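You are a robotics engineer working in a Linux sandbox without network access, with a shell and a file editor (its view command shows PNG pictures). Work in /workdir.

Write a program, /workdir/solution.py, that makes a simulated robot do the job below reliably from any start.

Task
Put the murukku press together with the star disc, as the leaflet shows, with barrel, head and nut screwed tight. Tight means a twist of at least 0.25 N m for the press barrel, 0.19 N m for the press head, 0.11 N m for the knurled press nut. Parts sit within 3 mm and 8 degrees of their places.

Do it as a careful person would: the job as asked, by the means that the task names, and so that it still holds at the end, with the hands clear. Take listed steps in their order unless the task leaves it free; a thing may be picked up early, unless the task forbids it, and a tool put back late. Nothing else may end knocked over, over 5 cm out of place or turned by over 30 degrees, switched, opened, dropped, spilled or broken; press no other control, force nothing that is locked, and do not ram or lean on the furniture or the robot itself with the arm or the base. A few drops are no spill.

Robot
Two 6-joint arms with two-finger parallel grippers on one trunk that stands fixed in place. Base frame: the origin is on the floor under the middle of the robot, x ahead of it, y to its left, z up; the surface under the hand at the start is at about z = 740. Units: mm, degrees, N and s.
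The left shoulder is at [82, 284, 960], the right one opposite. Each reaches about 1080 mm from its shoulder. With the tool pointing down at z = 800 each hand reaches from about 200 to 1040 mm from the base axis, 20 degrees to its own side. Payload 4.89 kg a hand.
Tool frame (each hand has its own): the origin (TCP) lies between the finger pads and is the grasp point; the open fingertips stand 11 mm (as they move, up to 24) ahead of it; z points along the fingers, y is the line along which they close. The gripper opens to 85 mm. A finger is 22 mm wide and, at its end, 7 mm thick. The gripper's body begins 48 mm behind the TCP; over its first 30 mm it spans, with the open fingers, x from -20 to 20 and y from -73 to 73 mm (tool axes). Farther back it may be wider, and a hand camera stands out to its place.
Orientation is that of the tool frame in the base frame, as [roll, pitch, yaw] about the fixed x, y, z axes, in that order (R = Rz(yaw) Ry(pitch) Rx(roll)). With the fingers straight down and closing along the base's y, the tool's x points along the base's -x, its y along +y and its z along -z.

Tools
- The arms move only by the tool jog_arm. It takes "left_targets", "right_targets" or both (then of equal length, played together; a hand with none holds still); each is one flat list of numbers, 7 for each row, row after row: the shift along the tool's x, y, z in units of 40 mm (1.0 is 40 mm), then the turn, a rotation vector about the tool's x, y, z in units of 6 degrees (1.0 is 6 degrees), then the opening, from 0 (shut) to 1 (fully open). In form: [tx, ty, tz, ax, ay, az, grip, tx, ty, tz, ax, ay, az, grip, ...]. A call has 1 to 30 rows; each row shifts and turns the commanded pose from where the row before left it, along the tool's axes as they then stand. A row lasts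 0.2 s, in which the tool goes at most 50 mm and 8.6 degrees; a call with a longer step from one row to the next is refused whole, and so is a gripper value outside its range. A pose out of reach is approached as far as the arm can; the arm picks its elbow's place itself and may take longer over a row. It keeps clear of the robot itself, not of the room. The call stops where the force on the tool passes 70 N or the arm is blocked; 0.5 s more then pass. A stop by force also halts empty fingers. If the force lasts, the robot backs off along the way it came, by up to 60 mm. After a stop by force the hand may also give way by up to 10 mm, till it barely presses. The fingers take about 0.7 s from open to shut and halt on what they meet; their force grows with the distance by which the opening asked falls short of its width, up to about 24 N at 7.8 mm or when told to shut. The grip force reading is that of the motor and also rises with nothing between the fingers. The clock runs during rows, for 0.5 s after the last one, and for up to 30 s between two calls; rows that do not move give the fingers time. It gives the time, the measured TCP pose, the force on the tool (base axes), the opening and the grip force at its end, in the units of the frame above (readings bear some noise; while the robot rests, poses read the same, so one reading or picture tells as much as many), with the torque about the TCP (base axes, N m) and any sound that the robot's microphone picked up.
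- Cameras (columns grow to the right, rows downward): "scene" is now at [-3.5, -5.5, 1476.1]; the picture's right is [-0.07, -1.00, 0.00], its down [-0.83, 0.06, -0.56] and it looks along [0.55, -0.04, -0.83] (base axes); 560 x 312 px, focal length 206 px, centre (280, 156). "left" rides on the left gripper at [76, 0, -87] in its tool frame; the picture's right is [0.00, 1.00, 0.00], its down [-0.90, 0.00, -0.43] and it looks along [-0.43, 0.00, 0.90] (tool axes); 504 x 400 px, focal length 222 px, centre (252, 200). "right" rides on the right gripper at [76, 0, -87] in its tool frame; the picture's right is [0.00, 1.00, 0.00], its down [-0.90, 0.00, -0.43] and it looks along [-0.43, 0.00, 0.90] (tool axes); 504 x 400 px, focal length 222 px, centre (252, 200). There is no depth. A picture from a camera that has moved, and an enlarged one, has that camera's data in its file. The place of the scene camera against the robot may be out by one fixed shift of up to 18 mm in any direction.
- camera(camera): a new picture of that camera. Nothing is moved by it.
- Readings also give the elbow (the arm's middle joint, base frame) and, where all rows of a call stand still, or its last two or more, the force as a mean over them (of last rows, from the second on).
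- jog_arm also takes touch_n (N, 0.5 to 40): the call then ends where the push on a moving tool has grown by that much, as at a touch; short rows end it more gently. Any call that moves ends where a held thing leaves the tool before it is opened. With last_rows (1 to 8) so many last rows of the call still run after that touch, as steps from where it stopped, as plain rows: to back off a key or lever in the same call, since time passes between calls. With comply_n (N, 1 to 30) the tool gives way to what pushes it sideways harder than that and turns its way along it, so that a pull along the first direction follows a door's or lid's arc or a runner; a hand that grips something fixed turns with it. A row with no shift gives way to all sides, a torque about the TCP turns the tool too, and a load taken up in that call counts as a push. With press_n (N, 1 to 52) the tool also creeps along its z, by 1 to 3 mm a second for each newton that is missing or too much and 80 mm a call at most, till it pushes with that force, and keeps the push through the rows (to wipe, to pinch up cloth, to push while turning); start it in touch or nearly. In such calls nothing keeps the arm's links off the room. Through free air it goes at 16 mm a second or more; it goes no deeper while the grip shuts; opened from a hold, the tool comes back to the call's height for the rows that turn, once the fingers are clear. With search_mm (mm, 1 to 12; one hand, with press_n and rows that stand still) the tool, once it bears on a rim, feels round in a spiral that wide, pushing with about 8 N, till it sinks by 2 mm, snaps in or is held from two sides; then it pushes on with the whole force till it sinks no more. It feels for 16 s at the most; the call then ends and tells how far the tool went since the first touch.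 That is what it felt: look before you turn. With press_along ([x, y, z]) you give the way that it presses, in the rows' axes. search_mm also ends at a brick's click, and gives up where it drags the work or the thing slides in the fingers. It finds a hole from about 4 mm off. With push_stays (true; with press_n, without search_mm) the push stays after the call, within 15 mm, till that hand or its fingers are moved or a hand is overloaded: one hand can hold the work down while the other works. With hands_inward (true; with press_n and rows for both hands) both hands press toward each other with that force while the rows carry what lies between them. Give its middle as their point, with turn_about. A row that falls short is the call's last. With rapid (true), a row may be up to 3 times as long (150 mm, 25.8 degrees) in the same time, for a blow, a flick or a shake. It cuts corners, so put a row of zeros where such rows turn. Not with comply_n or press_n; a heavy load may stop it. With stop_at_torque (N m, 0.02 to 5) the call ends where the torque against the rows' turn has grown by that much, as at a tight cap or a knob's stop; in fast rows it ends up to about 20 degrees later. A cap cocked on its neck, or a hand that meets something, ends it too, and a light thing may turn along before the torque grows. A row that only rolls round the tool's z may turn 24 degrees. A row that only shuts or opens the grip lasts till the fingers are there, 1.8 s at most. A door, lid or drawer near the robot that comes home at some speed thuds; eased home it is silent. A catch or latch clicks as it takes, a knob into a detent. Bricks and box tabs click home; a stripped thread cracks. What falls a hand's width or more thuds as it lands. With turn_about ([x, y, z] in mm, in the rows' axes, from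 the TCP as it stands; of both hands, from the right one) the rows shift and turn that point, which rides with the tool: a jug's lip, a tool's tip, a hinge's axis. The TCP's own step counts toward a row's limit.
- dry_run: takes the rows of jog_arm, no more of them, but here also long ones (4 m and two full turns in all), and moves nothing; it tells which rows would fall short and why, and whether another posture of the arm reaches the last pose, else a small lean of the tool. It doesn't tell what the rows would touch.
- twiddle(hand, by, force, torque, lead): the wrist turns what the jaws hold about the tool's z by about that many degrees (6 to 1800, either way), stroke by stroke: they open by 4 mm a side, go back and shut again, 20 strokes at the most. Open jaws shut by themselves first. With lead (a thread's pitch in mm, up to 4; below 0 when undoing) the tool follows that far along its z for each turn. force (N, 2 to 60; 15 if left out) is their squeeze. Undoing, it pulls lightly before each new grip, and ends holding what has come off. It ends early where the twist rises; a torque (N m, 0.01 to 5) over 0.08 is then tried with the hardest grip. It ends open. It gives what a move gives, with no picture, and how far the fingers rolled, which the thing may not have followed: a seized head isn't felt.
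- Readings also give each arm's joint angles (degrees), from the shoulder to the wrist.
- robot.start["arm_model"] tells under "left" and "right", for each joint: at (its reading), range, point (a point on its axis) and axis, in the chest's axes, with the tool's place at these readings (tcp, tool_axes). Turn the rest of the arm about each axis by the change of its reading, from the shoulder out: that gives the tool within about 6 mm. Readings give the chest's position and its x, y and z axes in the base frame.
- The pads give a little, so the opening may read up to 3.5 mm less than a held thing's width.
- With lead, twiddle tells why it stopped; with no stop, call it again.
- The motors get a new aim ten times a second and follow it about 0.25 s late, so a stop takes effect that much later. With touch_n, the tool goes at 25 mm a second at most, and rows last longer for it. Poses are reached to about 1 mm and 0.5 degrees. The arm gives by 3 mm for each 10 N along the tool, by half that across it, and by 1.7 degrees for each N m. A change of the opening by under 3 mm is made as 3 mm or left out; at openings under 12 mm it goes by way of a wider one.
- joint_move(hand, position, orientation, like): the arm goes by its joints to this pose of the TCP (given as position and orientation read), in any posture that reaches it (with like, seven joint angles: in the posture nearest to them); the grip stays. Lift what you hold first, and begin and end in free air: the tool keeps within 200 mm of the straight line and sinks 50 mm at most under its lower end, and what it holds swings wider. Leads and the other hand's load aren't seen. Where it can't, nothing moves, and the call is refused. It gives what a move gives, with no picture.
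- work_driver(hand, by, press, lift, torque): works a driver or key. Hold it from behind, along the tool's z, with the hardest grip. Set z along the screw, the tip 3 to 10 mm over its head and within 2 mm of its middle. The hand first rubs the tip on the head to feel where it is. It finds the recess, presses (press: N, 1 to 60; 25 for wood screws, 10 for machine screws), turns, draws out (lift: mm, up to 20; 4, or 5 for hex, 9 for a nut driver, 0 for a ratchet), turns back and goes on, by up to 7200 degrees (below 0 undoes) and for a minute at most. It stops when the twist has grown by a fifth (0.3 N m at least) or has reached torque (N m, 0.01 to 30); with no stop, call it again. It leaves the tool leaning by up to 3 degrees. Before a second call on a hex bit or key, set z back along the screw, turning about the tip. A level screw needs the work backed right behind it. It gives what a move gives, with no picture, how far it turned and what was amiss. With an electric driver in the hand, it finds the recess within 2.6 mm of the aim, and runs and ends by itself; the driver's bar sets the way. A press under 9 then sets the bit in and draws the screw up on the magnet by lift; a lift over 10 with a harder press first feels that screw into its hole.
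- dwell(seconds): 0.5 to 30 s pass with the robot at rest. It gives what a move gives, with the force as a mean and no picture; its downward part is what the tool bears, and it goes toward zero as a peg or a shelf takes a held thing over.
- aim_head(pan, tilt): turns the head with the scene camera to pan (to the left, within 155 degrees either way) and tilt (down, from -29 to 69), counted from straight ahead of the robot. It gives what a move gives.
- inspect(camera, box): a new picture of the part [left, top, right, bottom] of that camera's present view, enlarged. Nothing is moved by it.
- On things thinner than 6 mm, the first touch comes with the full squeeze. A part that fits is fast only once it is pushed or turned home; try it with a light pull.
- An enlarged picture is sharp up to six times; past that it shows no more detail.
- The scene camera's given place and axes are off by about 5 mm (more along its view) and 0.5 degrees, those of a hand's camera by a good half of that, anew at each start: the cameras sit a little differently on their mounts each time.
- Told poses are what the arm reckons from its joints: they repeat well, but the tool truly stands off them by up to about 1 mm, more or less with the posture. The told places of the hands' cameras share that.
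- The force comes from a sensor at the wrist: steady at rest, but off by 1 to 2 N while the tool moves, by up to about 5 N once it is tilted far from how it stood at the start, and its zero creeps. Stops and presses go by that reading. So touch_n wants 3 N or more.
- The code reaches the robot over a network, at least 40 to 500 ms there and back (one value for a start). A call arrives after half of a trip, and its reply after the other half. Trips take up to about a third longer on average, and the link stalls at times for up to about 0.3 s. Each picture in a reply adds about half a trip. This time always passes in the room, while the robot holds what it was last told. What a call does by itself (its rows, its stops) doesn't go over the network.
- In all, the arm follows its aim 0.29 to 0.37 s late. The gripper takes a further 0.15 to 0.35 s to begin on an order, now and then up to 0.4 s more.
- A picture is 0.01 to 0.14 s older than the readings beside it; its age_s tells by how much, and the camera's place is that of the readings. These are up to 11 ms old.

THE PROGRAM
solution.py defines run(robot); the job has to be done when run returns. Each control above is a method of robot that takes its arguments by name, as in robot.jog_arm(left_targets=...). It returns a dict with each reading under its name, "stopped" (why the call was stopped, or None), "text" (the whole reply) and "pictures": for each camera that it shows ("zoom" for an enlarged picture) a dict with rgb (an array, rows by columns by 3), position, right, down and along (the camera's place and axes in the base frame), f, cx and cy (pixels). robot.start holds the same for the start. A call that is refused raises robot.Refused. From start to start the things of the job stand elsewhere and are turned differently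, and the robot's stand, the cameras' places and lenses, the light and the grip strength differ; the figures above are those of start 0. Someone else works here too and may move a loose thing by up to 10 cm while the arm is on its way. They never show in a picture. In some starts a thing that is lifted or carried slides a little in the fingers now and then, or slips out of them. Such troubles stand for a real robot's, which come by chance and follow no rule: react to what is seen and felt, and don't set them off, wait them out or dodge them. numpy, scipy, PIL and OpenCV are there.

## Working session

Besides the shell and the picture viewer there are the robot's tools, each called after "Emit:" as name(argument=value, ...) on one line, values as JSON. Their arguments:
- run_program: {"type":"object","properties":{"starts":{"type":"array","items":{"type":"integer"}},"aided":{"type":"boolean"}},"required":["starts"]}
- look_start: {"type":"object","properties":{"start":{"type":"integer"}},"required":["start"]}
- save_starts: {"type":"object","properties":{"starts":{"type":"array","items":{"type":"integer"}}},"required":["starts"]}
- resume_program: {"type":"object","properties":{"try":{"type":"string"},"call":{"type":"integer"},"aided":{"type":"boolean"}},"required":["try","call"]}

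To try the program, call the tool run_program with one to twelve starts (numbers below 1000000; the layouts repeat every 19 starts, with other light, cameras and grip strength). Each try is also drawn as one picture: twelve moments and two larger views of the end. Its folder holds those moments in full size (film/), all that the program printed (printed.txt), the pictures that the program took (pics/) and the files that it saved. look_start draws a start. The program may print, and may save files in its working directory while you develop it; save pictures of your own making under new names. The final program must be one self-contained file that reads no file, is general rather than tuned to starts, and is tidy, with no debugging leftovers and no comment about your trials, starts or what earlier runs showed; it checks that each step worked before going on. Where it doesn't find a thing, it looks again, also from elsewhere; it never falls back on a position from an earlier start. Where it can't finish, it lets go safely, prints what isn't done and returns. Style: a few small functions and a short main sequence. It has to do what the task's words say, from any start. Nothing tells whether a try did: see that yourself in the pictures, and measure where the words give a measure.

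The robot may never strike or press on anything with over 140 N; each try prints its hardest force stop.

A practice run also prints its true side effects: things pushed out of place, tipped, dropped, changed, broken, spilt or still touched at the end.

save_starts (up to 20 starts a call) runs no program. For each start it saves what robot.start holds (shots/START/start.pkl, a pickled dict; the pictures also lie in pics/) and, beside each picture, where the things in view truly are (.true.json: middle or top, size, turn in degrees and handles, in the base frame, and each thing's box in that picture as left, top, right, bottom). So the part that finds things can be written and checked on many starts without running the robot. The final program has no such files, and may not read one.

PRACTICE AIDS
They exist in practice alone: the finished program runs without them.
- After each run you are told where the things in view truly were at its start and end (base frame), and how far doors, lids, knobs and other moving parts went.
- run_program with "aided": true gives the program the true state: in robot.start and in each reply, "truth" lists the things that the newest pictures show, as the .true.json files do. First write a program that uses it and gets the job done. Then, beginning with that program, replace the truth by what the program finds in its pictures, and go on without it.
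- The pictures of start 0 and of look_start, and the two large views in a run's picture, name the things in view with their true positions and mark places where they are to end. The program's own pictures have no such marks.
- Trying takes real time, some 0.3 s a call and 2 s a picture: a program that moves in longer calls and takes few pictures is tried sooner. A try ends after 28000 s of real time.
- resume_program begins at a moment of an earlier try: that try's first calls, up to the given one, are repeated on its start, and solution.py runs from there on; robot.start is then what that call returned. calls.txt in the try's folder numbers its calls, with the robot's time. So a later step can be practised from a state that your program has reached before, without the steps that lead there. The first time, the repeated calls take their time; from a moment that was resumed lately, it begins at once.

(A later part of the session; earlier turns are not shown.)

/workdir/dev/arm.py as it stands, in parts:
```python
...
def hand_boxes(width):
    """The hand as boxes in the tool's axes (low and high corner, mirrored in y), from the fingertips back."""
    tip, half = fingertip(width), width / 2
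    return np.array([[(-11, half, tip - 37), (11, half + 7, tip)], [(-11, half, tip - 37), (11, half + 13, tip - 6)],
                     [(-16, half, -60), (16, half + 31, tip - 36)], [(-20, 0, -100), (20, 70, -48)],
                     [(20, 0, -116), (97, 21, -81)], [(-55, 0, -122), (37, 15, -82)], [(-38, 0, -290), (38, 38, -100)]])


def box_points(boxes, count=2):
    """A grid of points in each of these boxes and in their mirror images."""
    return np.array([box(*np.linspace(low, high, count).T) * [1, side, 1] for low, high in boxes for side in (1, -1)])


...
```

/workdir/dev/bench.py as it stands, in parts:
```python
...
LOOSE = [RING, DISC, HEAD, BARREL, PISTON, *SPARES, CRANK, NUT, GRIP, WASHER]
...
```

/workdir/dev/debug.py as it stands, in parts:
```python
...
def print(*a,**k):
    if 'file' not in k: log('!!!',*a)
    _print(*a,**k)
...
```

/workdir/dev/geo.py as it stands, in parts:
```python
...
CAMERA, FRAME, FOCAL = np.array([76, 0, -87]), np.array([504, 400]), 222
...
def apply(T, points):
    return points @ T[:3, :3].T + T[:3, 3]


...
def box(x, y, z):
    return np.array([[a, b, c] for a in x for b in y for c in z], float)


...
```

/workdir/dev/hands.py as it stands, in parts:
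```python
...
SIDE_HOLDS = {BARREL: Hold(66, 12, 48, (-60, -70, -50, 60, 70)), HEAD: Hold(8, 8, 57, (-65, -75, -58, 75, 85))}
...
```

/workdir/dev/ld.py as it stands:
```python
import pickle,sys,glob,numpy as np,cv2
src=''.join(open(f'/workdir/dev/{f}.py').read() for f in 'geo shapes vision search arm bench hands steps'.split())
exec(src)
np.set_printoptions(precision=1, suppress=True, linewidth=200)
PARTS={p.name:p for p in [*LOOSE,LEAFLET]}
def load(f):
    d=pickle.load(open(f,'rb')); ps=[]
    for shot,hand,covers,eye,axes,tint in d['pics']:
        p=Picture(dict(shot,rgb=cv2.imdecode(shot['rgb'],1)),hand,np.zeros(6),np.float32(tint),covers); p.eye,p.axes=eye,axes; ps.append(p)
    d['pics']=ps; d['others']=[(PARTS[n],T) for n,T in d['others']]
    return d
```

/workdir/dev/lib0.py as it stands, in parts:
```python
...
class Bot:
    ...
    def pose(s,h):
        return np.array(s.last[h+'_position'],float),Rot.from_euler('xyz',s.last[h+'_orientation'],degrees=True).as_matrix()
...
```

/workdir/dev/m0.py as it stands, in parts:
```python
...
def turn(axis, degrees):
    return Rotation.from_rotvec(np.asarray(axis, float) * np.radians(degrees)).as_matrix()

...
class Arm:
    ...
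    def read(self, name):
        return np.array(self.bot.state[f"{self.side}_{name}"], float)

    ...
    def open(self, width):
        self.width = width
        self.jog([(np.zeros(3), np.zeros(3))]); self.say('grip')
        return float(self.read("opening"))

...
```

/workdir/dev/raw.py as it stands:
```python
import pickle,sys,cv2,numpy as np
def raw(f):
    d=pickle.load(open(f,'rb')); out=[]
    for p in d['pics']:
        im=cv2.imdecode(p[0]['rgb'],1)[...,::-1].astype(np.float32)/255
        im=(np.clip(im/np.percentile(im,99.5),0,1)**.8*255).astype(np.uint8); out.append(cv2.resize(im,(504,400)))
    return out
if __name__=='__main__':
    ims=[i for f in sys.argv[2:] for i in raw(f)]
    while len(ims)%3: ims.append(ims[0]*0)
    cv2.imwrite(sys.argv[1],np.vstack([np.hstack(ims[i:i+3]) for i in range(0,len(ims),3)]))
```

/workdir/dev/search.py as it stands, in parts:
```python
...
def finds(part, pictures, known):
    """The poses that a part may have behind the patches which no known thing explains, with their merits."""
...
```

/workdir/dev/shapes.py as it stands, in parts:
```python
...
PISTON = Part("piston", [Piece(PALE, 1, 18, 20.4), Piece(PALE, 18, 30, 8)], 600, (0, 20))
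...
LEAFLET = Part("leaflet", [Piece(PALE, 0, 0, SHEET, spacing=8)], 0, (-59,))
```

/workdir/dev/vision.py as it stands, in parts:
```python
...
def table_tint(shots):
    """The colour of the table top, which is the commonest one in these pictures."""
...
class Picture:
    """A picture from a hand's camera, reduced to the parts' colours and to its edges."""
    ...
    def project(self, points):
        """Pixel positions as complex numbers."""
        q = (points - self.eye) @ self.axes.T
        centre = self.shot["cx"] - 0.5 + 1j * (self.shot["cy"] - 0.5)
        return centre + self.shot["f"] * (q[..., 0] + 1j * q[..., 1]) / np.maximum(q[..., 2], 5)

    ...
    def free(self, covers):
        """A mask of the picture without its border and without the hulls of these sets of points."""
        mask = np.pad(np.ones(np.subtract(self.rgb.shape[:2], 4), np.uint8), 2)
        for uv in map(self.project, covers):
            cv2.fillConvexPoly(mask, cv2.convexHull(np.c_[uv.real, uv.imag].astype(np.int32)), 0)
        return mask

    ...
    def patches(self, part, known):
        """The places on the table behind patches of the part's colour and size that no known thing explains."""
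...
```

Emit:
run_program(starts=[0,21,22,24], aided=true)

```text
start 0: the program ran to its end; ended at 467 s after 414 calls; force stops 0; side effects: snack box leaflet was pushed out of place; picture: runs/034_start0/film.png
truly, at the start (base frame, mm): press ring middle [532.0, -63.0, 749.0], turned -107.0 degrees; star disc middle [395.0, 285.0, 758.0], turned 90.0 degrees; press piston middle [522.0, 185.0, 763.0], turned -77.0 degrees; press crank middle [353.0, -382.0, 759.0], turned 23.0 degrees; press washer middle [485.0, 235.0, 757.0], turned 90.0 degrees; crank grip middle [309.0, -326.0, 754.0], turned -150.0 degrees; press barrel middle [604.0, 335.0, 772.0], turned -165.0 degrees; press head middle [485.0, 361.0, 765.0], turned -136.0 degrees; knurled press nut middle [595.0, -342.0, 757.0], turned 47.0 degrees; towel middle [748.0, -164.0, 763.0], its own corners [[807.0, -182.0, 741.0], [778.0, -259.0, 741.0], [778.0, -248.0, 750.0], [782.0, -48.0, 741.0]], 23% lying open; murukku press leaflet middle [789.0, 207.0, 873.0], turned -95.0 degrees; press disc board middle [480.0, 285.0, 748.0], turned -90.0 degrees; ribbon disc middle [395.0, 375.0, 758.0], turned 90.0 degrees; press crank board middle [484.0, -299.0, 744.0], turned -93.0 degrees; sieve disc middle [395.0, 195.0, 758.0], turned 90.0 degrees
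truly, at the end (base frame, mm): press ring middle [527.0, 35.0, 749.0], turned -126.0 degrees; star disc middle [526.0, 35.0, 745.0], turned 75.0 degrees; press piston middle [522.0, 185.0, 763.0], turned -77.0 degrees; press crank middle [353.0, -382.0, 759.0], turned 23.0 degrees; press washer middle [485.0, 235.0, 757.0], turned 90.0 degrees; crank grip middle [309.0, -326.0, 754.0], turned -150.0 degrees; press barrel middle [527.0, -65.0, 785.0], turned 75.0 degrees; press head middle [483.0, 362.0, 765.0], turned -153.0 degrees; knurled press nut middle [595.0, -342.0, 757.0], turned 47.0 degrees; kulfi set leaflet middle [932.0, 876.0, 803.0], turned -92.0 degrees; press crank board middle [484.0, -299.0, 744.0], turned -93.0 degrees; pizza box leaflet middle [701.0, 1024.0, 803.0], turned -100.0 degrees; tiffin carrier leaflet middle [704.0, 880.0, 493.0], turned -90.0 degrees; towel middle [748.0, -164.0, 763.0], its own corners [[807.0, -182.0, 741.0], [778.0, -259.0, 741.0], [778.0, -248.0, 750.0], [782.0, -48.0, 741.0]], 23% lying open
fit_part (barrel): the barrel is not where it was seen
fit_part (barrel): the barrel is not where it was seen
fit_part (barrel): the barrel is not where it was seen
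fit_part (barrel): the barrel is not where it was seen
fit_part (barrel): the barrel is not where it was seen
Not done: fit_part (barrel), screw (barrel), fit_part (piston), fit_part (head), screw (head), fit_part (crank), fit_part (washer), fit_part (nut), screw (nut), fit_part (grip)

start 21: the program ran to its end; ended at 489 s after 472 calls; force stops 0; side effects: none; picture: runs/034_start21/film.png
truly, at the start (base frame, mm): press ring middle [678.0, 42.0, 749.0], turned -92.0 degrees; star disc middle [590.0, 293.0, 758.0], turned 89.0 degrees; press piston middle [832.0, 175.0, 761.0], turned 91.0 degrees; press crank middle [712.0, -311.0, 767.0], turned 124.0 degrees; press washer middle [679.0, 241.0, 757.0], turned 89.0 degrees; crank grip middle [529.0, -321.0, 762.0], turned -76.0 degrees; press barrel middle [769.0, 300.0, 772.0], turned -34.0 degrees; press head middle [687.0, 341.0, 765.0], turned -41.0 degrees; knurled press nut middle [625.0, -342.0, 757.0], turned 163.0 degrees; ribbon disc middle [593.0, 383.0, 758.0], turned 89.0 degrees; sieve disc middle [588.0, 203.0, 758.0], turned 89.0 degrees; press disc board middle [675.0, 291.0, 748.0], turned -91.0 degrees; press crank board middle [673.0, -319.0, 744.0], turned -106.0 degrees; towel middle [948.0, -164.0, 763.0], its own corners [[1007.0, -182.0, 741.0], [978.0, -259.0, 741.0], [978.0, -248.0, 750.0], [982.0, -48.0, 741.0]], 23% lying open
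truly, at the end (base frame, mm): press ring middle [722.0, 48.0, 749.0], turned -115.0 degrees; star disc middle [722.0, 48.0, 745.0], turned 75.0 degrees; press piston middle [832.0, 175.0, 761.0], turned 91.0 degrees; press crank middle [712.0, -311.0, 767.0], turned 124.0 degrees; press washer middle [679.0, 241.0, 757.0], turned 89.0 degrees; crank grip middle [529.0, -321.0, 762.0], turned -76.0 degrees; press barrel middle [723.0, -53.0, 785.0], turned 165.0 degrees; press head middle [686.0, 340.0, 765.0], turned -59.0 degrees; knurled press nut middle [625.0, -342.0, 757.0], turned 163.0 degrees; pizza box leaflet middle [904.0, 880.0, 803.0], turned -90.0 degrees; kulfi set leaflet middle [1124.0, 880.0, 803.0], turned -90.0 degrees; soya carton middle [918.0, 485.0, 524.0], turned -90.0 degrees; snack board middle [880.0, 485.0, 504.0], turned -90.0 degrees; press crank board middle [673.0, -319.0, 744.0], turned -106.0 degrees; ribbon disc middle [593.0, 383.0, 758.0], turned 89.0 degrees; sweet carton middle [997.0, 485.0, 520.0], turned -90.0 degrees
set_ring (ring): the ring is not where it was put
fit_part (barrel): the barrel is not where it was seen
fit_part (barrel): the barrel is not where it was seen
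fit_part (barrel): the barrel is not where it was seen
fit_part (barrel): the barrel is not where it was seen
fit_part (barrel): the barrel is not where it was seen
Not done: fit_part (barrel), screw (barrel), fit_part (piston), fit_part (head), screw (head), fit_part (crank), fit_part (washer), fit_part (nut), screw (nut), fit_part (grip)

start 22: the program ran to its end; ended at 252 s after 219 calls; force stops 0; side effects: none; picture: runs/034_start22/film.png
truly, at the start (base frame, mm): press ring middle [479.0, -92.0, 749.0], turned 150.0 degrees; star disc middle [345.0, 185.0, 758.0], turned 90.0 degrees; press piston middle [428.0, 32.0, 760.0], turned 134.0 degrees; press crank middle [373.0, -491.0, 759.0], turned 27.0 degrees; press washer middle [435.0, 135.0, 757.0], turned 90.0 degrees; crank grip middle [436.0, -480.0, 754.0], turned 106.0 degrees; press barrel middle [522.0, 244.0, 772.0], turned 136.0 degrees; press head middle [243.0, 66.0, 761.0], turned 99.0 degrees; towel middle [698.0, -264.0, 763.0], its own corners [[757.0, -281.0, 741.0], [728.0, -358.0, 741.0], [728.0, -348.0, 750.0], [732.0, -147.0, 741.0]], 23% lying open; murukku press leaflet middle [731.0, 146.0, 873.0], turned -98.0 degrees; press disc board middle [430.0, 185.0, 748.0], turned -90.0 degrees; sieve disc middle [345.0, 95.0, 758.0], turned 90.0 degrees; ribbon disc middle [345.0, 275.0, 758.0], turned 90.0 degrees; press crank board middle [409.0, -368.0, 744.0], turned -95.0 degrees
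truly, at the end (base frame, mm): press ring middle [475.0, -64.0, 749.0], turned 135.0 degrees; star disc middle [398.0, 103.0, 749.0], turned 85.0 degrees; press piston middle [428.0, 31.0, 760.0], turned 134.0 degrees; press crank middle [373.0, -491.0, 759.0], turned 27.0 degrees; press washer middle [435.0, 135.0, 757.0], turned 90.0 degrees; crank grip middle [436.0, -480.0, 754.0], turned 106.0 degrees; press barrel middle [522.0, 244.0, 772.0], turned 136.0 degrees; press head middle [243.0, 67.0, 761.0], turned 99.0 degrees; knurled press nut middle [468.0, -353.0, 757.0], turned -82.0 degrees; press crank board middle [409.0, -368.0, 744.0], turned -95.0 degrees; press disc board middle [430.0, 185.0, 748.0], turned -90.0 degrees; ribbon disc middle [345.0, 275.0, 758.0], turned 90.0 degrees; sieve disc middle [345.0, 95.0, 758.0], turned 90.0 degrees; towel middle [698.0, -264.0, 763.0], its own corners [[757.0, -281.0, 741.0], [728.0, -358.0, 741.0], [728.0, -348.0, 750.0], [732.0, -147.0, 741.0]], 23% lying open; murukku press leaflet middle [731.0, 146.0, 873.0], turned -98.0 degrees
fit_part (star disc): the left arm was stopped: stopped in row 7 (left hand): the held thing left the tool; the commanded pose is now the measured one
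fit_part (star disc): the star disc slipped out of the fingers
fit_part (star disc): the left hand closed to 0 mm instead of 47 mm
fit_part (star disc): the left hand closed to 0 mm instead of 47 mm
fit_part (star disc): the left hand closed to 0 mm instead of 47 mm
Not done: fit_part (star disc), fit_part (barrel), screw (barrel), fit_part (piston), fit_part (head), screw (head), fit_part (crank), fit_part (washer), fit_part (nut), screw (nut), fit_part (grip)

start 24: the program ran to its end; ended at 409 s after 378 calls; force stops 1, the hardest at 70 N; side effects: snack box leaflet was pushed out of place; picture: runs/034_start24/film.png
truly, at the start (base frame, mm): press ring middle [566.0, -28.0, 749.0], turned -78.0 degrees; star disc middle [477.0, 287.0, 758.0], turned 92.0 degrees; press piston middle [620.0, 226.0, 763.0], turned 92.0 degrees; press crank middle [568.0, -276.0, 767.0], turned -38.0 degrees; press washer middle [569.0, 240.0, 757.0], turned 92.0 degrees; crank grip middle [698.0, -296.0, 762.0], turned 166.0 degrees; press barrel middle [641.0, 296.0, 772.0], turned -77.0 degrees; press head middle [674.0, 373.0, 765.0], turned -65.0 degrees; knurled press nut middle [489.0, -333.0, 757.0], turned 35.0 degrees; sieve disc middle [480.0, 197.0, 758.0], turned 92.0 degrees; press disc board middle [562.0, 290.0, 748.0], turned -88.0 degrees; press crank board middle [574.0, -288.0, 744.0], turned -98.0 degrees; ribbon disc middle [474.0, 377.0, 758.0], turned 92.0 degrees; murukku press leaflet middle [854.0, 223.0, 873.0], turned -86.0 degrees; towel middle [848.0, -164.0, 763.0], its own corners [[907.0, -182.0, 741.0], [878.0, -259.0, 741.0], [878.0, -248.0, 750.0], [882.0, -48.0, 741.0]], 23% lying open
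truly, at the end (base frame, mm): press ring middle [603.0, 38.0, 749.0], turned -70.0 degrees; star disc middle [604.0, 38.0, 745.0], turned 76.0 degrees; press piston middle [620.0, 226.0, 763.0], turned 92.0 degrees; press crank middle [568.0, -276.0, 767.0], turned -38.0 degrees; press washer middle [569.0, 240.0, 757.0], turned 92.0 degrees; crank grip middle [698.0, -296.0, 762.0], turned 166.0 degrees; press barrel middle [603.0, -63.0, 785.0], turned 75.0 degrees; press head middle [673.0, 372.0, 765.0], turned -82.0 degrees; knurled press nut middle [489.0, -333.0, 757.0], turned 35.0 degrees; kulfi set leaflet middle [1026.0, 880.0, 803.0], turned -89.0 degrees; pizza box leaflet middle [803.0, 965.0, 803.0], turned -80.0 degrees; press crank board middle [574.0, -288.0, 744.0], turned -98.0 degrees; soya carton middle [818.0, 485.0, 524.0], turned -90.0 degrees; sweet carton middle [897.0, 485.0, 520.0], turned -90.0 degrees; tomato chutney pot middle [740.0, 485.0, 523.0], turned -90.0 degrees; snack board middle [780.0, 485.0, 504.0], turned -90.0 degrees
fit_part (barrel): the barrel is not where it was seen
fit_part (barrel): the barrel is not where it was seen
fit_part (barrel): the barrel is not where it was seen
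fit_part (barrel): the left arm was stopped: stopped in row 4 (left hand): the force on the tool passed its limit at 70 N (the readings are from after the stop); the commanded pose is now the measured one
fit_part (barrel): the barrel is not where it was seen
Not done: fit_part (barrel), screw (barrel), fit_part (piston), fit_part (head), screw (head), fit_part (crank), fit_part (washer), fit_part (nut), screw (nut), fit_part (grip)
```

```bash
cd /workdir && sort -n /tmp/mem.txt | tail -1; grep -E 'leaflet' runs/034_*/log.txt | grep search | cut -c1-140 | head -8; sed -n '/STEP 2/,$p' runs/034_start24/log.txt | cut -c1-170 | head -60; tail -3 runs/034_start24/calls.txt
```

```text
1579
runs/034_start0/log.txt:[  19 #26]    search1 find_leaflet leaflet 0.42 [767.1 210.4 870.4] 
runs/034_start21/log.txt:[  16 #26]    search1 find_leaflet leaflet 0.48 [952.5 191.4 878. ] 
runs/034_start22/log.txt:[  17 #26]    search1 find_leaflet leaflet 0.43 [705.7 151.4 871.2] 
runs/034_start24/log.txt:[  17 #26]    search1 find_leaflet leaflet 0.36 [841.3 219.4 872.3] 
[ 155 #124] STEP 2 fit_part barrel cpu 68
[ 155 #124]   pick left barrel
[ 159 #132]    update he:1 ba:1 pi:1 sp:479,197 sp:473,376 cr:4 nu:4 gr:3 wa:2 le:841,219
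[ 164 #140]    update he:1 ba:1 pi:2 sp:479,197 sp:473,376 cr:4 nu:4 gr:3 wa:2 le:841,219
[ 164 #140]    search19 look barrel 0.55 [629.3 281.6 772.7] est-true [-0.7  0.6  0.7] tilt 89.9/90
[ 164 #144]    choose [608.8 296.9 780.8] az -37 lean 30
[ 173 #147]    fit20 pick barrel sup 0.60 shift [-0.1 -0.1  0.1] turn 0.3 est-true [-0.8  0.5  0.8] tilt 89.8/90
[ 173 #147]    fit21 pick barrel sup 0.57 shift [-0.7  0.2 -0.3] turn 0.5 est-true [-1.5  0.7  0.5] tilt 89.5/90
[ 180 #150]      grip l [608.5 297.5 781. ] op 48.0 f 26.8 F [ 0.6 -0.5  1.1]
[ 181 #155]    choose [599.  -55.3 811.2] az 120 lean -60
[ 181 #155]   set_down left
[ 196 #159]      jog l set_down 3 [598.8 -55.1 811.4] F [ 0.3 -0.6  2.4] Tz -0.03 op 48.0 q7 -23 STOP row 12 (left hand): the force on the tool changed by as muc 
[ 198 #160]      let go l [598.8 -55.1 811.4] op 60.1
[ 202 #163]   pick right barrel
[ 206 #171]    update he:1 ba:1 pi:2 sp:479,197 sp:473,376 cr:1 nu:4 gr:1 wa:2 le:841,219
[ 206 #171]    search22 look barrel 0.00 
[ 210 #179]    update he:1 ba:1 pi:2 sp:479,197 sp:473,376 cr:1 nu:4 gr:1 wa:2 le:841,219
[ 210 #179]    search23 look barrel 0.00 
[ 215 #187]    update he:1 ba:1 pi:2 sp:479,197 sp:473,376 cr:1 nu:4 gr:1 wa:2 le:841,219
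[ 215 #187]    search24 look barrel 0.00 
[ 215 #187] !!! fit_part (barrel): the barrel is not where it was seen
[ 225 #196]    search25 find_press press 0.33 [603.3  37.9 748.5] 
[ 225 #196]   survey
[ 242 #220]    update he:2 ba:750 pi:4 sp:479,197 sp:473,376 cr:1 nu:1 gr:1 wa:3 le:841,219
[ 242 #220]   pick left barrel
[ 261 #228]    update he:2 ba:750 pi:4 sp:479,197 sp:473,376 cr:1 nu:1 gr:1 wa:3 le:841,219
[ 261 #228]    search26 look barrel 0.00 
[ 267 #236]    update he:2 ba:765 pi:4 sp:479,197 sp:473,376 cr:1 nu:1 gr:1 wa:3 le:841,219
[ 271 #239]    MOVED pizza box leaflet [804.0, 880.0, 803.0] -> [789.0, 889.0, 803.0] tilt 0
[ 273 #242]    MOVED pizza box leaflet [789.0, 889.0, 803.0] -> [778.0, 940.0, 803.0] tilt 0
[ 273 #244]    update he:2 ba:841 pi:4 sp:479,197 sp:473,376 cr:1 nu:1 gr:1 wa:3 le:841,219
[ 273 #244] !!! fit_part (barrel): the barrel is not where it was seen
[ 282 #250]    search27 find_press press 0.32 [603.4  38.  748.5] 
[ 282 #250]   survey
[ 298 #274]    update he:2 ba:308 pi:5 sp:479,197 sp:473,376 cr:2 nu:1 gr:1 wa:4 le:841,219
[ 314 #276]   pick right barrel
[ 319 #284]    update he:2 ba:308 pi:5 sp:479,197 sp:473,376 cr:2 nu:1 gr:1 wa:4 le:841,219
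[ 319 #284]    search28 look barrel 0.00 
[ 324 #292]    update he:2 ba:308 pi:5 sp:479,197 sp:473,376 cr:2 nu:1 gr:1 wa:4 le:841,219
[ 324 #292]    search29 look barrel 0.00 
[ 330 #300]    update he:2 ba:308 pi:5 sp:479,197 sp:473,376 cr:2 nu:1 gr:1 wa:4 le:841,219
[ 330 #300]    search30 look barrel 0.00 
[ 330 #300] !!! fit_part (barrel): the barrel is not where it was seen
[ 341 #308]    search31 find_press press 0.34 [603.4  37.9 748.3] 
[ 341 #308]   survey
[ 358 #332]    update he:2 ba:752 pi:5 sp:479,197 sp:473,376 cr:2 nu:2 gr:2 wa:5 le:841,219
[ 358 #332]   pick left barrel
[ 375 #335]    MOVED pizza box leaflet [778.0, 940.0, 803.0] -> [774.0, 938.0, 803.0] tilt 0
[ 377 #340]    update he:2 ba:814 pi:5 sp:479,197 sp:473,376 cr:2 nu:2 gr:2 wa:5 le:841,219
[ 382 #343]      jog l viewpoints [826.2 695.5 833.8] F [ 0.2 -0.1  0.7] Tz 0.02 op 85.3 q7 -29 STOP row 4 (left hand): the force on the tool passed its limit a stops so 
[ 382 #343] !!! fit_part (barrel): the left arm was stopped: stopped in row 4 (left hand): the force on the tool passed its limit at 70 N (the readings are from after the
[ 386 #346]      jog l viewpoints [627.7  68.8 978.5] F [0.2 0.6 0.2] Tz 0.01 op 85.3 q7 20  stops so far: 1, the hardest at 70 N
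[ 387 #347]      jog l travel [628.7  68.4 974.6] F [-0.1 -0.2  0.4] Tz 0.02 op 85.3 q7 20  stops so far: 1, the hardest at 70 N
[ 388 #349]      jog l viewpoints [628.4   8.  974.7] F [0.1 0.8 0.2] Tz 0.01 op 85.3 q7 25  stops so far: 1, the hardest at 70 N
[ 388 #350]    search32 find_press press 0.36 [603.7  38.  748.3] 
[ 388 #350]   pick left barrel
[ 394 #353]    MOVED pizza box leaflet [772.0, 937.0, 803.0] -> [769.0, 934.0, 803.0] tilt 0
[ 394 #353]      jog l viewpoints [829.  695.8 829.5] F [-0.1 -0.9  2.1] Tz 0.03 op 85.3 q7 -30  stops so far: 1, the hardest at 70 N
[ 395 #356]    MOVED pizza box leaflet [769.0, 934.0, 803.0] -> [765.0, 987.0, 803.0] tilt 0
[ 395 #356]      jog l viewpoints [826.  755.6 831.2] F [ 0.4 -3.3  6.2] Tz 0.07 op 85.3 q7 -33  stops so far: 1, the hardest at 70 N
376 408.8 s jog_arm
377 408.8 s inspect
378 409.0 s inspect
```

```bash
cd /workdir && sed -n '/STEP 1/,$p' runs/034_start22/log.txt | cut -c1-170 | head -40; sed -n '1,/STEP 1/p' runs/034_start21/log.txt | cut -c1-150 | sed -n '1,24p'
```

```text
[ 117 #83] STEP 1 fit_part star disc cpu 57
[ 124 #85]   pick left star disc
[ 128 #93]    update st:2 he:7 ba:3 pi:0 sp:344,95 sp:343,274 cr:3 nu:3 gr:3 wa:5 le:705,151
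[ 128 #93]    search9 look star disc 0.72 [344.4 185.2 758.9] est-true [-0.6  0.2  0.9] tilt 1.4/0
[ 128 #97]    choose [343.9 185.1 777.4] az -165 lean -1
[ 132 #100]    fit10 pick star disc sup 0.64 shift [ 0.  -0.  -0.2] turn 0.4 est-true [-0.6  0.2  0.7] tilt 1.2/0
[ 132 #100]    fit11 pick star disc sup 0.61 shift [-0.2 -0.1  0. ] turn 0.3 est-true [-0.8  0.2  0.7] tilt 0.9/0
[ 139 #103]      grip l [343.8 185.3 777.4] op 45.6 f 27.0 F [-0.5  0.5 -0.7]
[ 140 #104]   insert left star disc
[ 140 #106]    choose [475.4 -64.4 779.7] az -180 lean -0
[ 142 #107]      jog l insert [419.1  43.7 825.5] F [-0.6  0.  -0.5] Tz 0.01 op 24.3 q7 38 STOP row 7 (left hand): the held thing left the tool; the comman 
[ 142 #107] !!! fit_part (star disc): the left arm was stopped: stopped in row 7 (left hand): the held thing left the tool; the commanded pose is now the measured one
[ 142 #107]   set_down left
[ 145 #108] !!! fit_part (star disc): the star disc slipped out of the fingers
[ 146 #109]      let go l [343.6 185.5 807.3] op 16.0
[ 154 #117]    search12 find_press press 0.65 [473.7 -63.9 749. ] 
[ 154 #117]   survey
[ 170 #141]    update st:8 he:6 ba:2 pi:1 sp:343,95 sp:343,274 cr:3 nu:2 gr:2 wa:4 le:705,151
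[ 180 #143]   pick left star disc
[ 185 #151]    update st:2 he:6 ba:2 pi:0 sp:344,95 sp:343,274 cr:3 nu:2 gr:2 wa:2 le:705,151
[ 185 #151]    search13 look star disc 0.70 [395.2  91.7 749.9] est-true [-0.8  0.7  0.9] tilt 1.7/0
[ 185 #155]    choose [394.8  91.4 768.3] az 176 lean -2
[ 189 #158]    fit14 pick star disc sup 0.65 shift [ 0.   0.  -0.4] turn 0.3 est-true [-0.7  0.7  0.5] tilt 1.5/0
[ 189 #158]    fit15 pick star disc sup 0.61 shift [-0.1  0.1 -0.2] turn 0.2 est-true [-0.8  0.8  0.3] tilt 1.4/0
[ 196 #161]    MOVED star disc [396.0, 91.0, 749.0] -> [397.0, 108.0, 749.0] tilt 0
[ 196 #161] !!! fit_part (star disc): the left hand closed to 0 mm instead of 47 mm
[ 198 #162]    MOVED star disc [397.0, 108.0, 749.0] -> [396.0, 99.0, 749.0] tilt 0
[ 198 #162]      let go l [396.2  90.1 774.5] op 16.0
[ 205 #170]    search16 find_press press 0.68 [474.  -64.  747.7] 
[ 205 #170]   pick left star disc
[ 210 #178]    update st:1 he:6 ba:2 pi:0 sp:344,95 sp:343,274 cr:3 nu:2 gr:2 wa:2 le:705,151
[ 210 #178]    search17 look star disc 0.71 [395.5  99.1 749.8] est-true [-0.5  0.1  0.8] tilt 1.6/0
[ 210 #182]    choose [395.   98.9 768.2] az 177 lean -2
[ 214 #185]    fit18 pick star disc sup 0.66 shift [ 0.  0. -0.] turn 0.3 est-true [-0.5  0.1  0.8] tilt 1.4/0
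[ 214 #185]    fit19 pick star disc sup 0.61 shift [ 0.1  0.  -0.1] turn 0.2 est-true [-0.4  0.1  0.7] tilt 1.3/0
[ 222 #188]    MOVED star disc [396.0, 99.0, 749.0] -> [397.0, 108.0, 749.0] tilt 0
[ 222 #188] !!! fit_part (star disc): the left hand closed to 0 mm instead of 47 mm
[ 224 #189]    MOVED star disc [397.0, 108.0, 749.0] -> [397.0, 99.0, 749.0] tilt 0
[ 224 #189]      let go l [396.8  98.1 774.6] op 16.0
[ 231 #197]    search20 find_press press 0.70 [473.9 -63.8 748.2] 
[   0 #0] STEP 0 set_ring ring cpu 0
[   0 #0]   survey
[  16 #26]    search1 find_leaflet leaflet 0.48 [952.5 191.4 878. ] 
[  16 #26]    update ri:4 st:7 he:7 ba:10 pi:316 sp:589,207 sp:701,620 cr:7 nu:5 gr:6 wa:5 le:952,191
[  16 #26]   pick left ring
[  50 #34]    update ri:3 st:7 he:7 ba:10 pi:316 sp:589,207 sp:701,620 cr:7 nu:5 gr:6 wa:5 le:952,191
[  50 #34]    search2 look ring 0.63 [678.6  45.4 750.6] est-true [0.6 3.4 1.6] tilt 0.9/0
[  50 #38]    choose [678.3  45.4 769.2] az -168 lean -1
[  54 #41]    fit3 pick ring sup 0.54 shift [-0.  -0.  -0.3] turn 0.5 est-true [0.6 3.4 1.2] tilt 0.4/0
[  54 #41]    fit4 pick ring sup 0.61 shift [-0.6 -0.1 -0.3] turn 0.4 est-true [-0.   3.4  1. ] tilt 0.8/0
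[  61 #44]    MOVED press ring [678.0, 42.0, 749.0] -> [676.0, 46.0, 749.0] tilt 0
[  61 #44]      grip l [677.8  45.3 768.5] op 56.2 f 25.4 F [-0.2  0.   0.4]
[  62 #49]    choose [720.8  46.6 766.8] az 180 lean -1
[  62 #49]   set_down left
[  69 #52]      jog l set_down 3 [720.8  45.9 768.7] F [ 0.  -0.5 -0.1] Tz 0.02 op 56.2 q7 19 STOP row 12 (left hand): the force on the tool changed b
[  70 #53]      let go l [720.9  45.9 768.7] op 68.8
[  72 #54]   calibrate_hand left
[  88 #67]    search5 calibrate_hand ring 0.66 [719.8  50.2 749.6] est-true [0.8 3.2 0.6] tilt 0.9/0
[  88 #67]    calib6 [ 0.1 -3.9  0.9] [0.12, 0.16, -0.03] [0.65, 0.69, 0.66, 0.57, 0.59, 0.68] est-true [ 0.8 -0.8 -0.1] tilt 0.3/0
[  88 #67]   calibrate_hand right
[ 110 #81]    search7 calibrate_hand ring 0.00 
[ 110 #81] !!! set_ring (ring): the ring is not where it was put
[ 120 #89]    search8 find_press press 0.67 [633.5  28.4 748.4] 
[ 120 #89]   pick left ring
```

```bash
cd /workdir
python3 dev/raw.py /tmp/a.png runs/034_start24/dbg/022_look_barrel.pkl $(ls runs/034_start0/dbg/*look_barrel.pkl | sed -n 2p) $(ls runs/034_start21/dbg/*look_barrel.pkl | sed -n 2p); ls runs/034_start21/pics | head -5; cat runs/034_start21/pics/$(ls runs/034_start21/pics | grep json | sed -n 5p); du -sh runs; df -h . | tail -1
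```

```text
000_left.json
000_left.png
000_right.json
000_right.png
000_scene.json
{"position": [572.6, 216.3, 1096.0], "right": [-0.002, 1.0, 0.0013], "down": [0.8351, 0.001, 0.5501], "along": [0.5501, 0.0021, -0.8351], "f": 370.2, "cx": 84.0, "cy": 333.3, "age_s": 0.091}694M	runs
/dev/vda        252G  2.2G   79G   3% /
```

View /tmp/a.png

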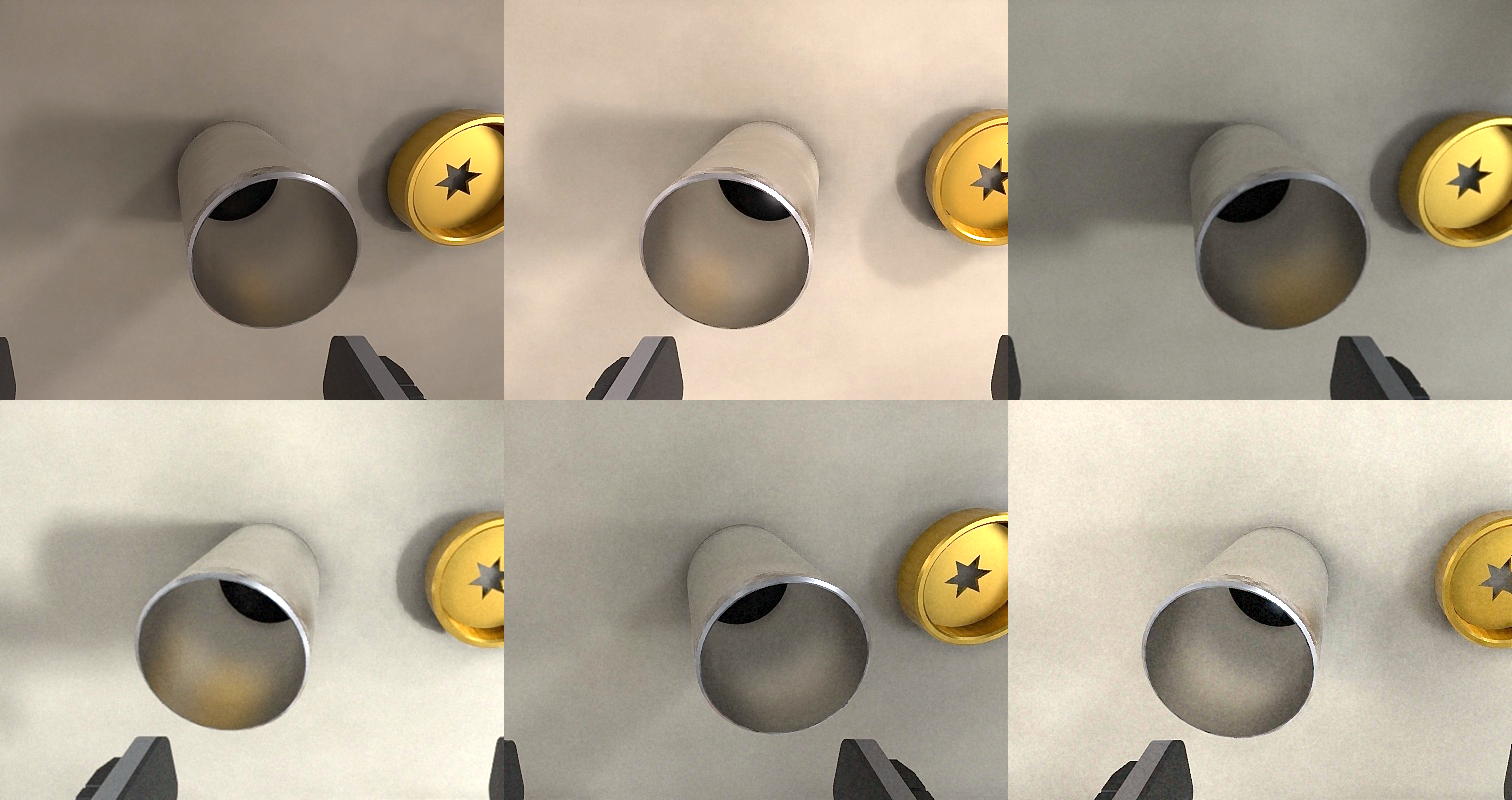

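```bash
cd /workdir && cat >> dev/ld.py <<'E'
import json,os
LAY=pickle.load(open('/workdir/dev/layouts.pkl','rb'))
def shot(run,n):
    f=glob.glob(f'/workdir/runs/{run}/pics/{n:03d}_*.json')[0]; s={k:np.array(v) for k,v in json.load(open(f)).items()}
    s['rgb']=cv2.imread(f[:-4]+'png')[...,::-1].copy()
    R=np.c_[-s['down'],s['right'],s['along']]@turn(Y,25.5)
    return s,pose(s['position']-R@CAMERA,R)
def pic(run,n,tint=None,error=np.zeros(6)):
    s,hand=shot(run,n); return Picture(s,hand,error,table_tint([s]) if tint is None else tint,list(apply(hand,box_points(hand_boxes(85)[:4]))))
def calls(run): return [int(os.path.basename(f)[:3]) for f in sorted(glob.glob(f'/workdir/runs/{run}/pics/*.json'))]
def survey_views(run):
    ns=[n for n in calls(run) if n][:16]; out=[]
    for part in (ns[:8],ns[8:]):
        t=table_tint([shot(run,n)[0] for n in part]); out.append([pic(run,n,t) for n in part])
    return out
E
ls runs/034_start21/pics | sed -n 7,12p; cat > /tmp/u.py <<'E'
exec(open('/workdir/dev/ld.py').read())
V=survey_views('034_start21'); ims=[]
print(calls('034_start21')[:22])
for p in V[0][:4]:
    im=p.shot['rgb'][...,::-1].copy(); m=(np.moveaxis(p.colours,0,2)[...,::-1]*255).astype(np.uint8); m[p.free(p.covers)==0]=60
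    q=p.project(np.array([832,175,761.])); cv2.circle(im,(int(q.real),int(q.imag)),25,(0,0,255)); ims.append(np.vstack([cv2.resize(im,(378,300)),cv2.resize(m,(378,300))]))
cv2.imwrite('/tmp/a.png',np.hstack(ims))
E
python3 /tmp/u.py
```

```text
002_zoom.json
002_zoom.png
003_zoom.json
003_zoom.png
005_zoom.json
005_zoom.png
[0, 0, 0, 2, 3, 5, 6, 8, 10, 12, 13, 15, 16, 18, 19, 22, 23, 25, 26, 28, 33, 34]
```

View /tmp/a.png

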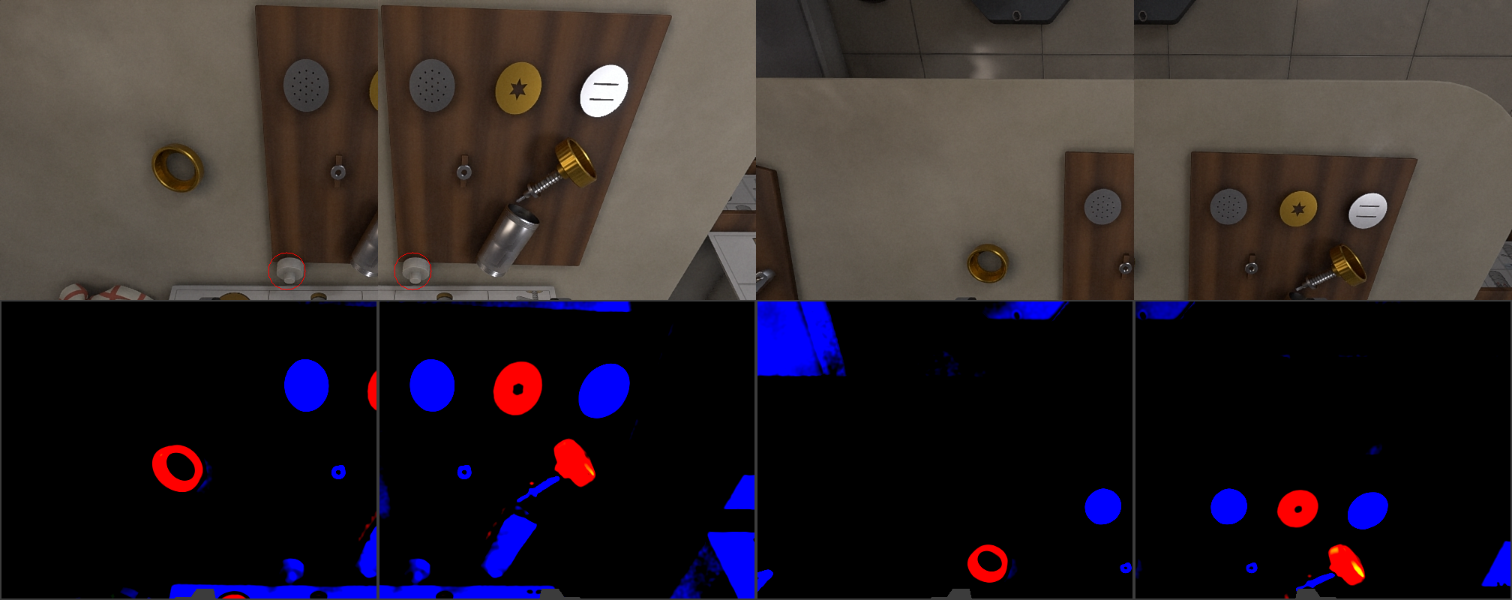

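```bash
cd /workdir && cat > /tmp/u.py <<'E'
exec(open('/workdir/dev/ld.py').read())
V=survey_views('034_start21')
S=pickle.load(open('/workdir/runs/034_start21/state1.pkl','rb')); L=S['places'][len(LOOSE)]
print(apply(L,box([-155,155],[-210,210],[0])))
for known in ([],[(LEAFLET,L)]):
    print([np.round(s).tolist() for p in V[0] for s in p.patches(PISTON,known) if s[0]>750])
    print([(round(s,2),apply(T,PISTON.middle)) for s,T in finds(PISTON,V[0],known)])
E
python3 /tmp/u.py
```

```text
[[ 875.   -19.8  745.7]
 [ 861.3  400.   750.2]
 [1043.7  -17.1 1005.8]
 [1029.9  402.7 1010.3]]
[[807.0, 296.0, 760.0], [828.0, 185.0, 760.0], [871.0, 159.0, 760.0], [784.0, 313.0, 760.0], [809.0, 654.0, 760.0], [829.0, 185.0, 760.0], [873.0, 249.0, 760.0]]
[(np.float64(0.28), array([588.5, 204.2, 768.8])), (np.float64(0.09), array([823. , 296.7, 759.4])), (np.float64(0.19), array([835.6, 179.2, 760.3])), (np.float64(0.19), array([840.9, 178.6, 753.9])), (np.float64(0.35), array([591.8, 380.3, 773.9])), (np.float64(0.16), array([695.7, 622.4, 760.1])), (np.float64(0.13), array([763.9, 318.6, 764.8])), (np.float64(0.1), array([784.4, 631. , 770.3])), (np.float64(0.07), array([878.8, 271.3, 764. ])), (np.float64(0.16), array([692.4, 615.9, 765.3]))]
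[[807.0, 296.0, 760.0], [828.0, 185.0, 760.0], [784.0, 313.0, 760.0], [809.0, 654.0, 760.0], [829.0, 185.0, 760.0]]
[(np.float64(0.28), array([588.5, 204.2, 768.8])), (np.float64(0.09), array([823. , 296.7, 759.4])), (np.float64(0.21), array([832.4, 179.6, 764.5])), (np.float64(0.35), array([591.8, 380.3, 773.9])), (np.float64(0.16), array([695.7, 622.4, 760.1])), (np.float64(0.13), array([763.9, 318.6, 764.8])), (np.float64(0.1), array([784.4, 631. , 770.3])), (np.float64(0.16), array([692.4, 615.9, 765.3]))]
```

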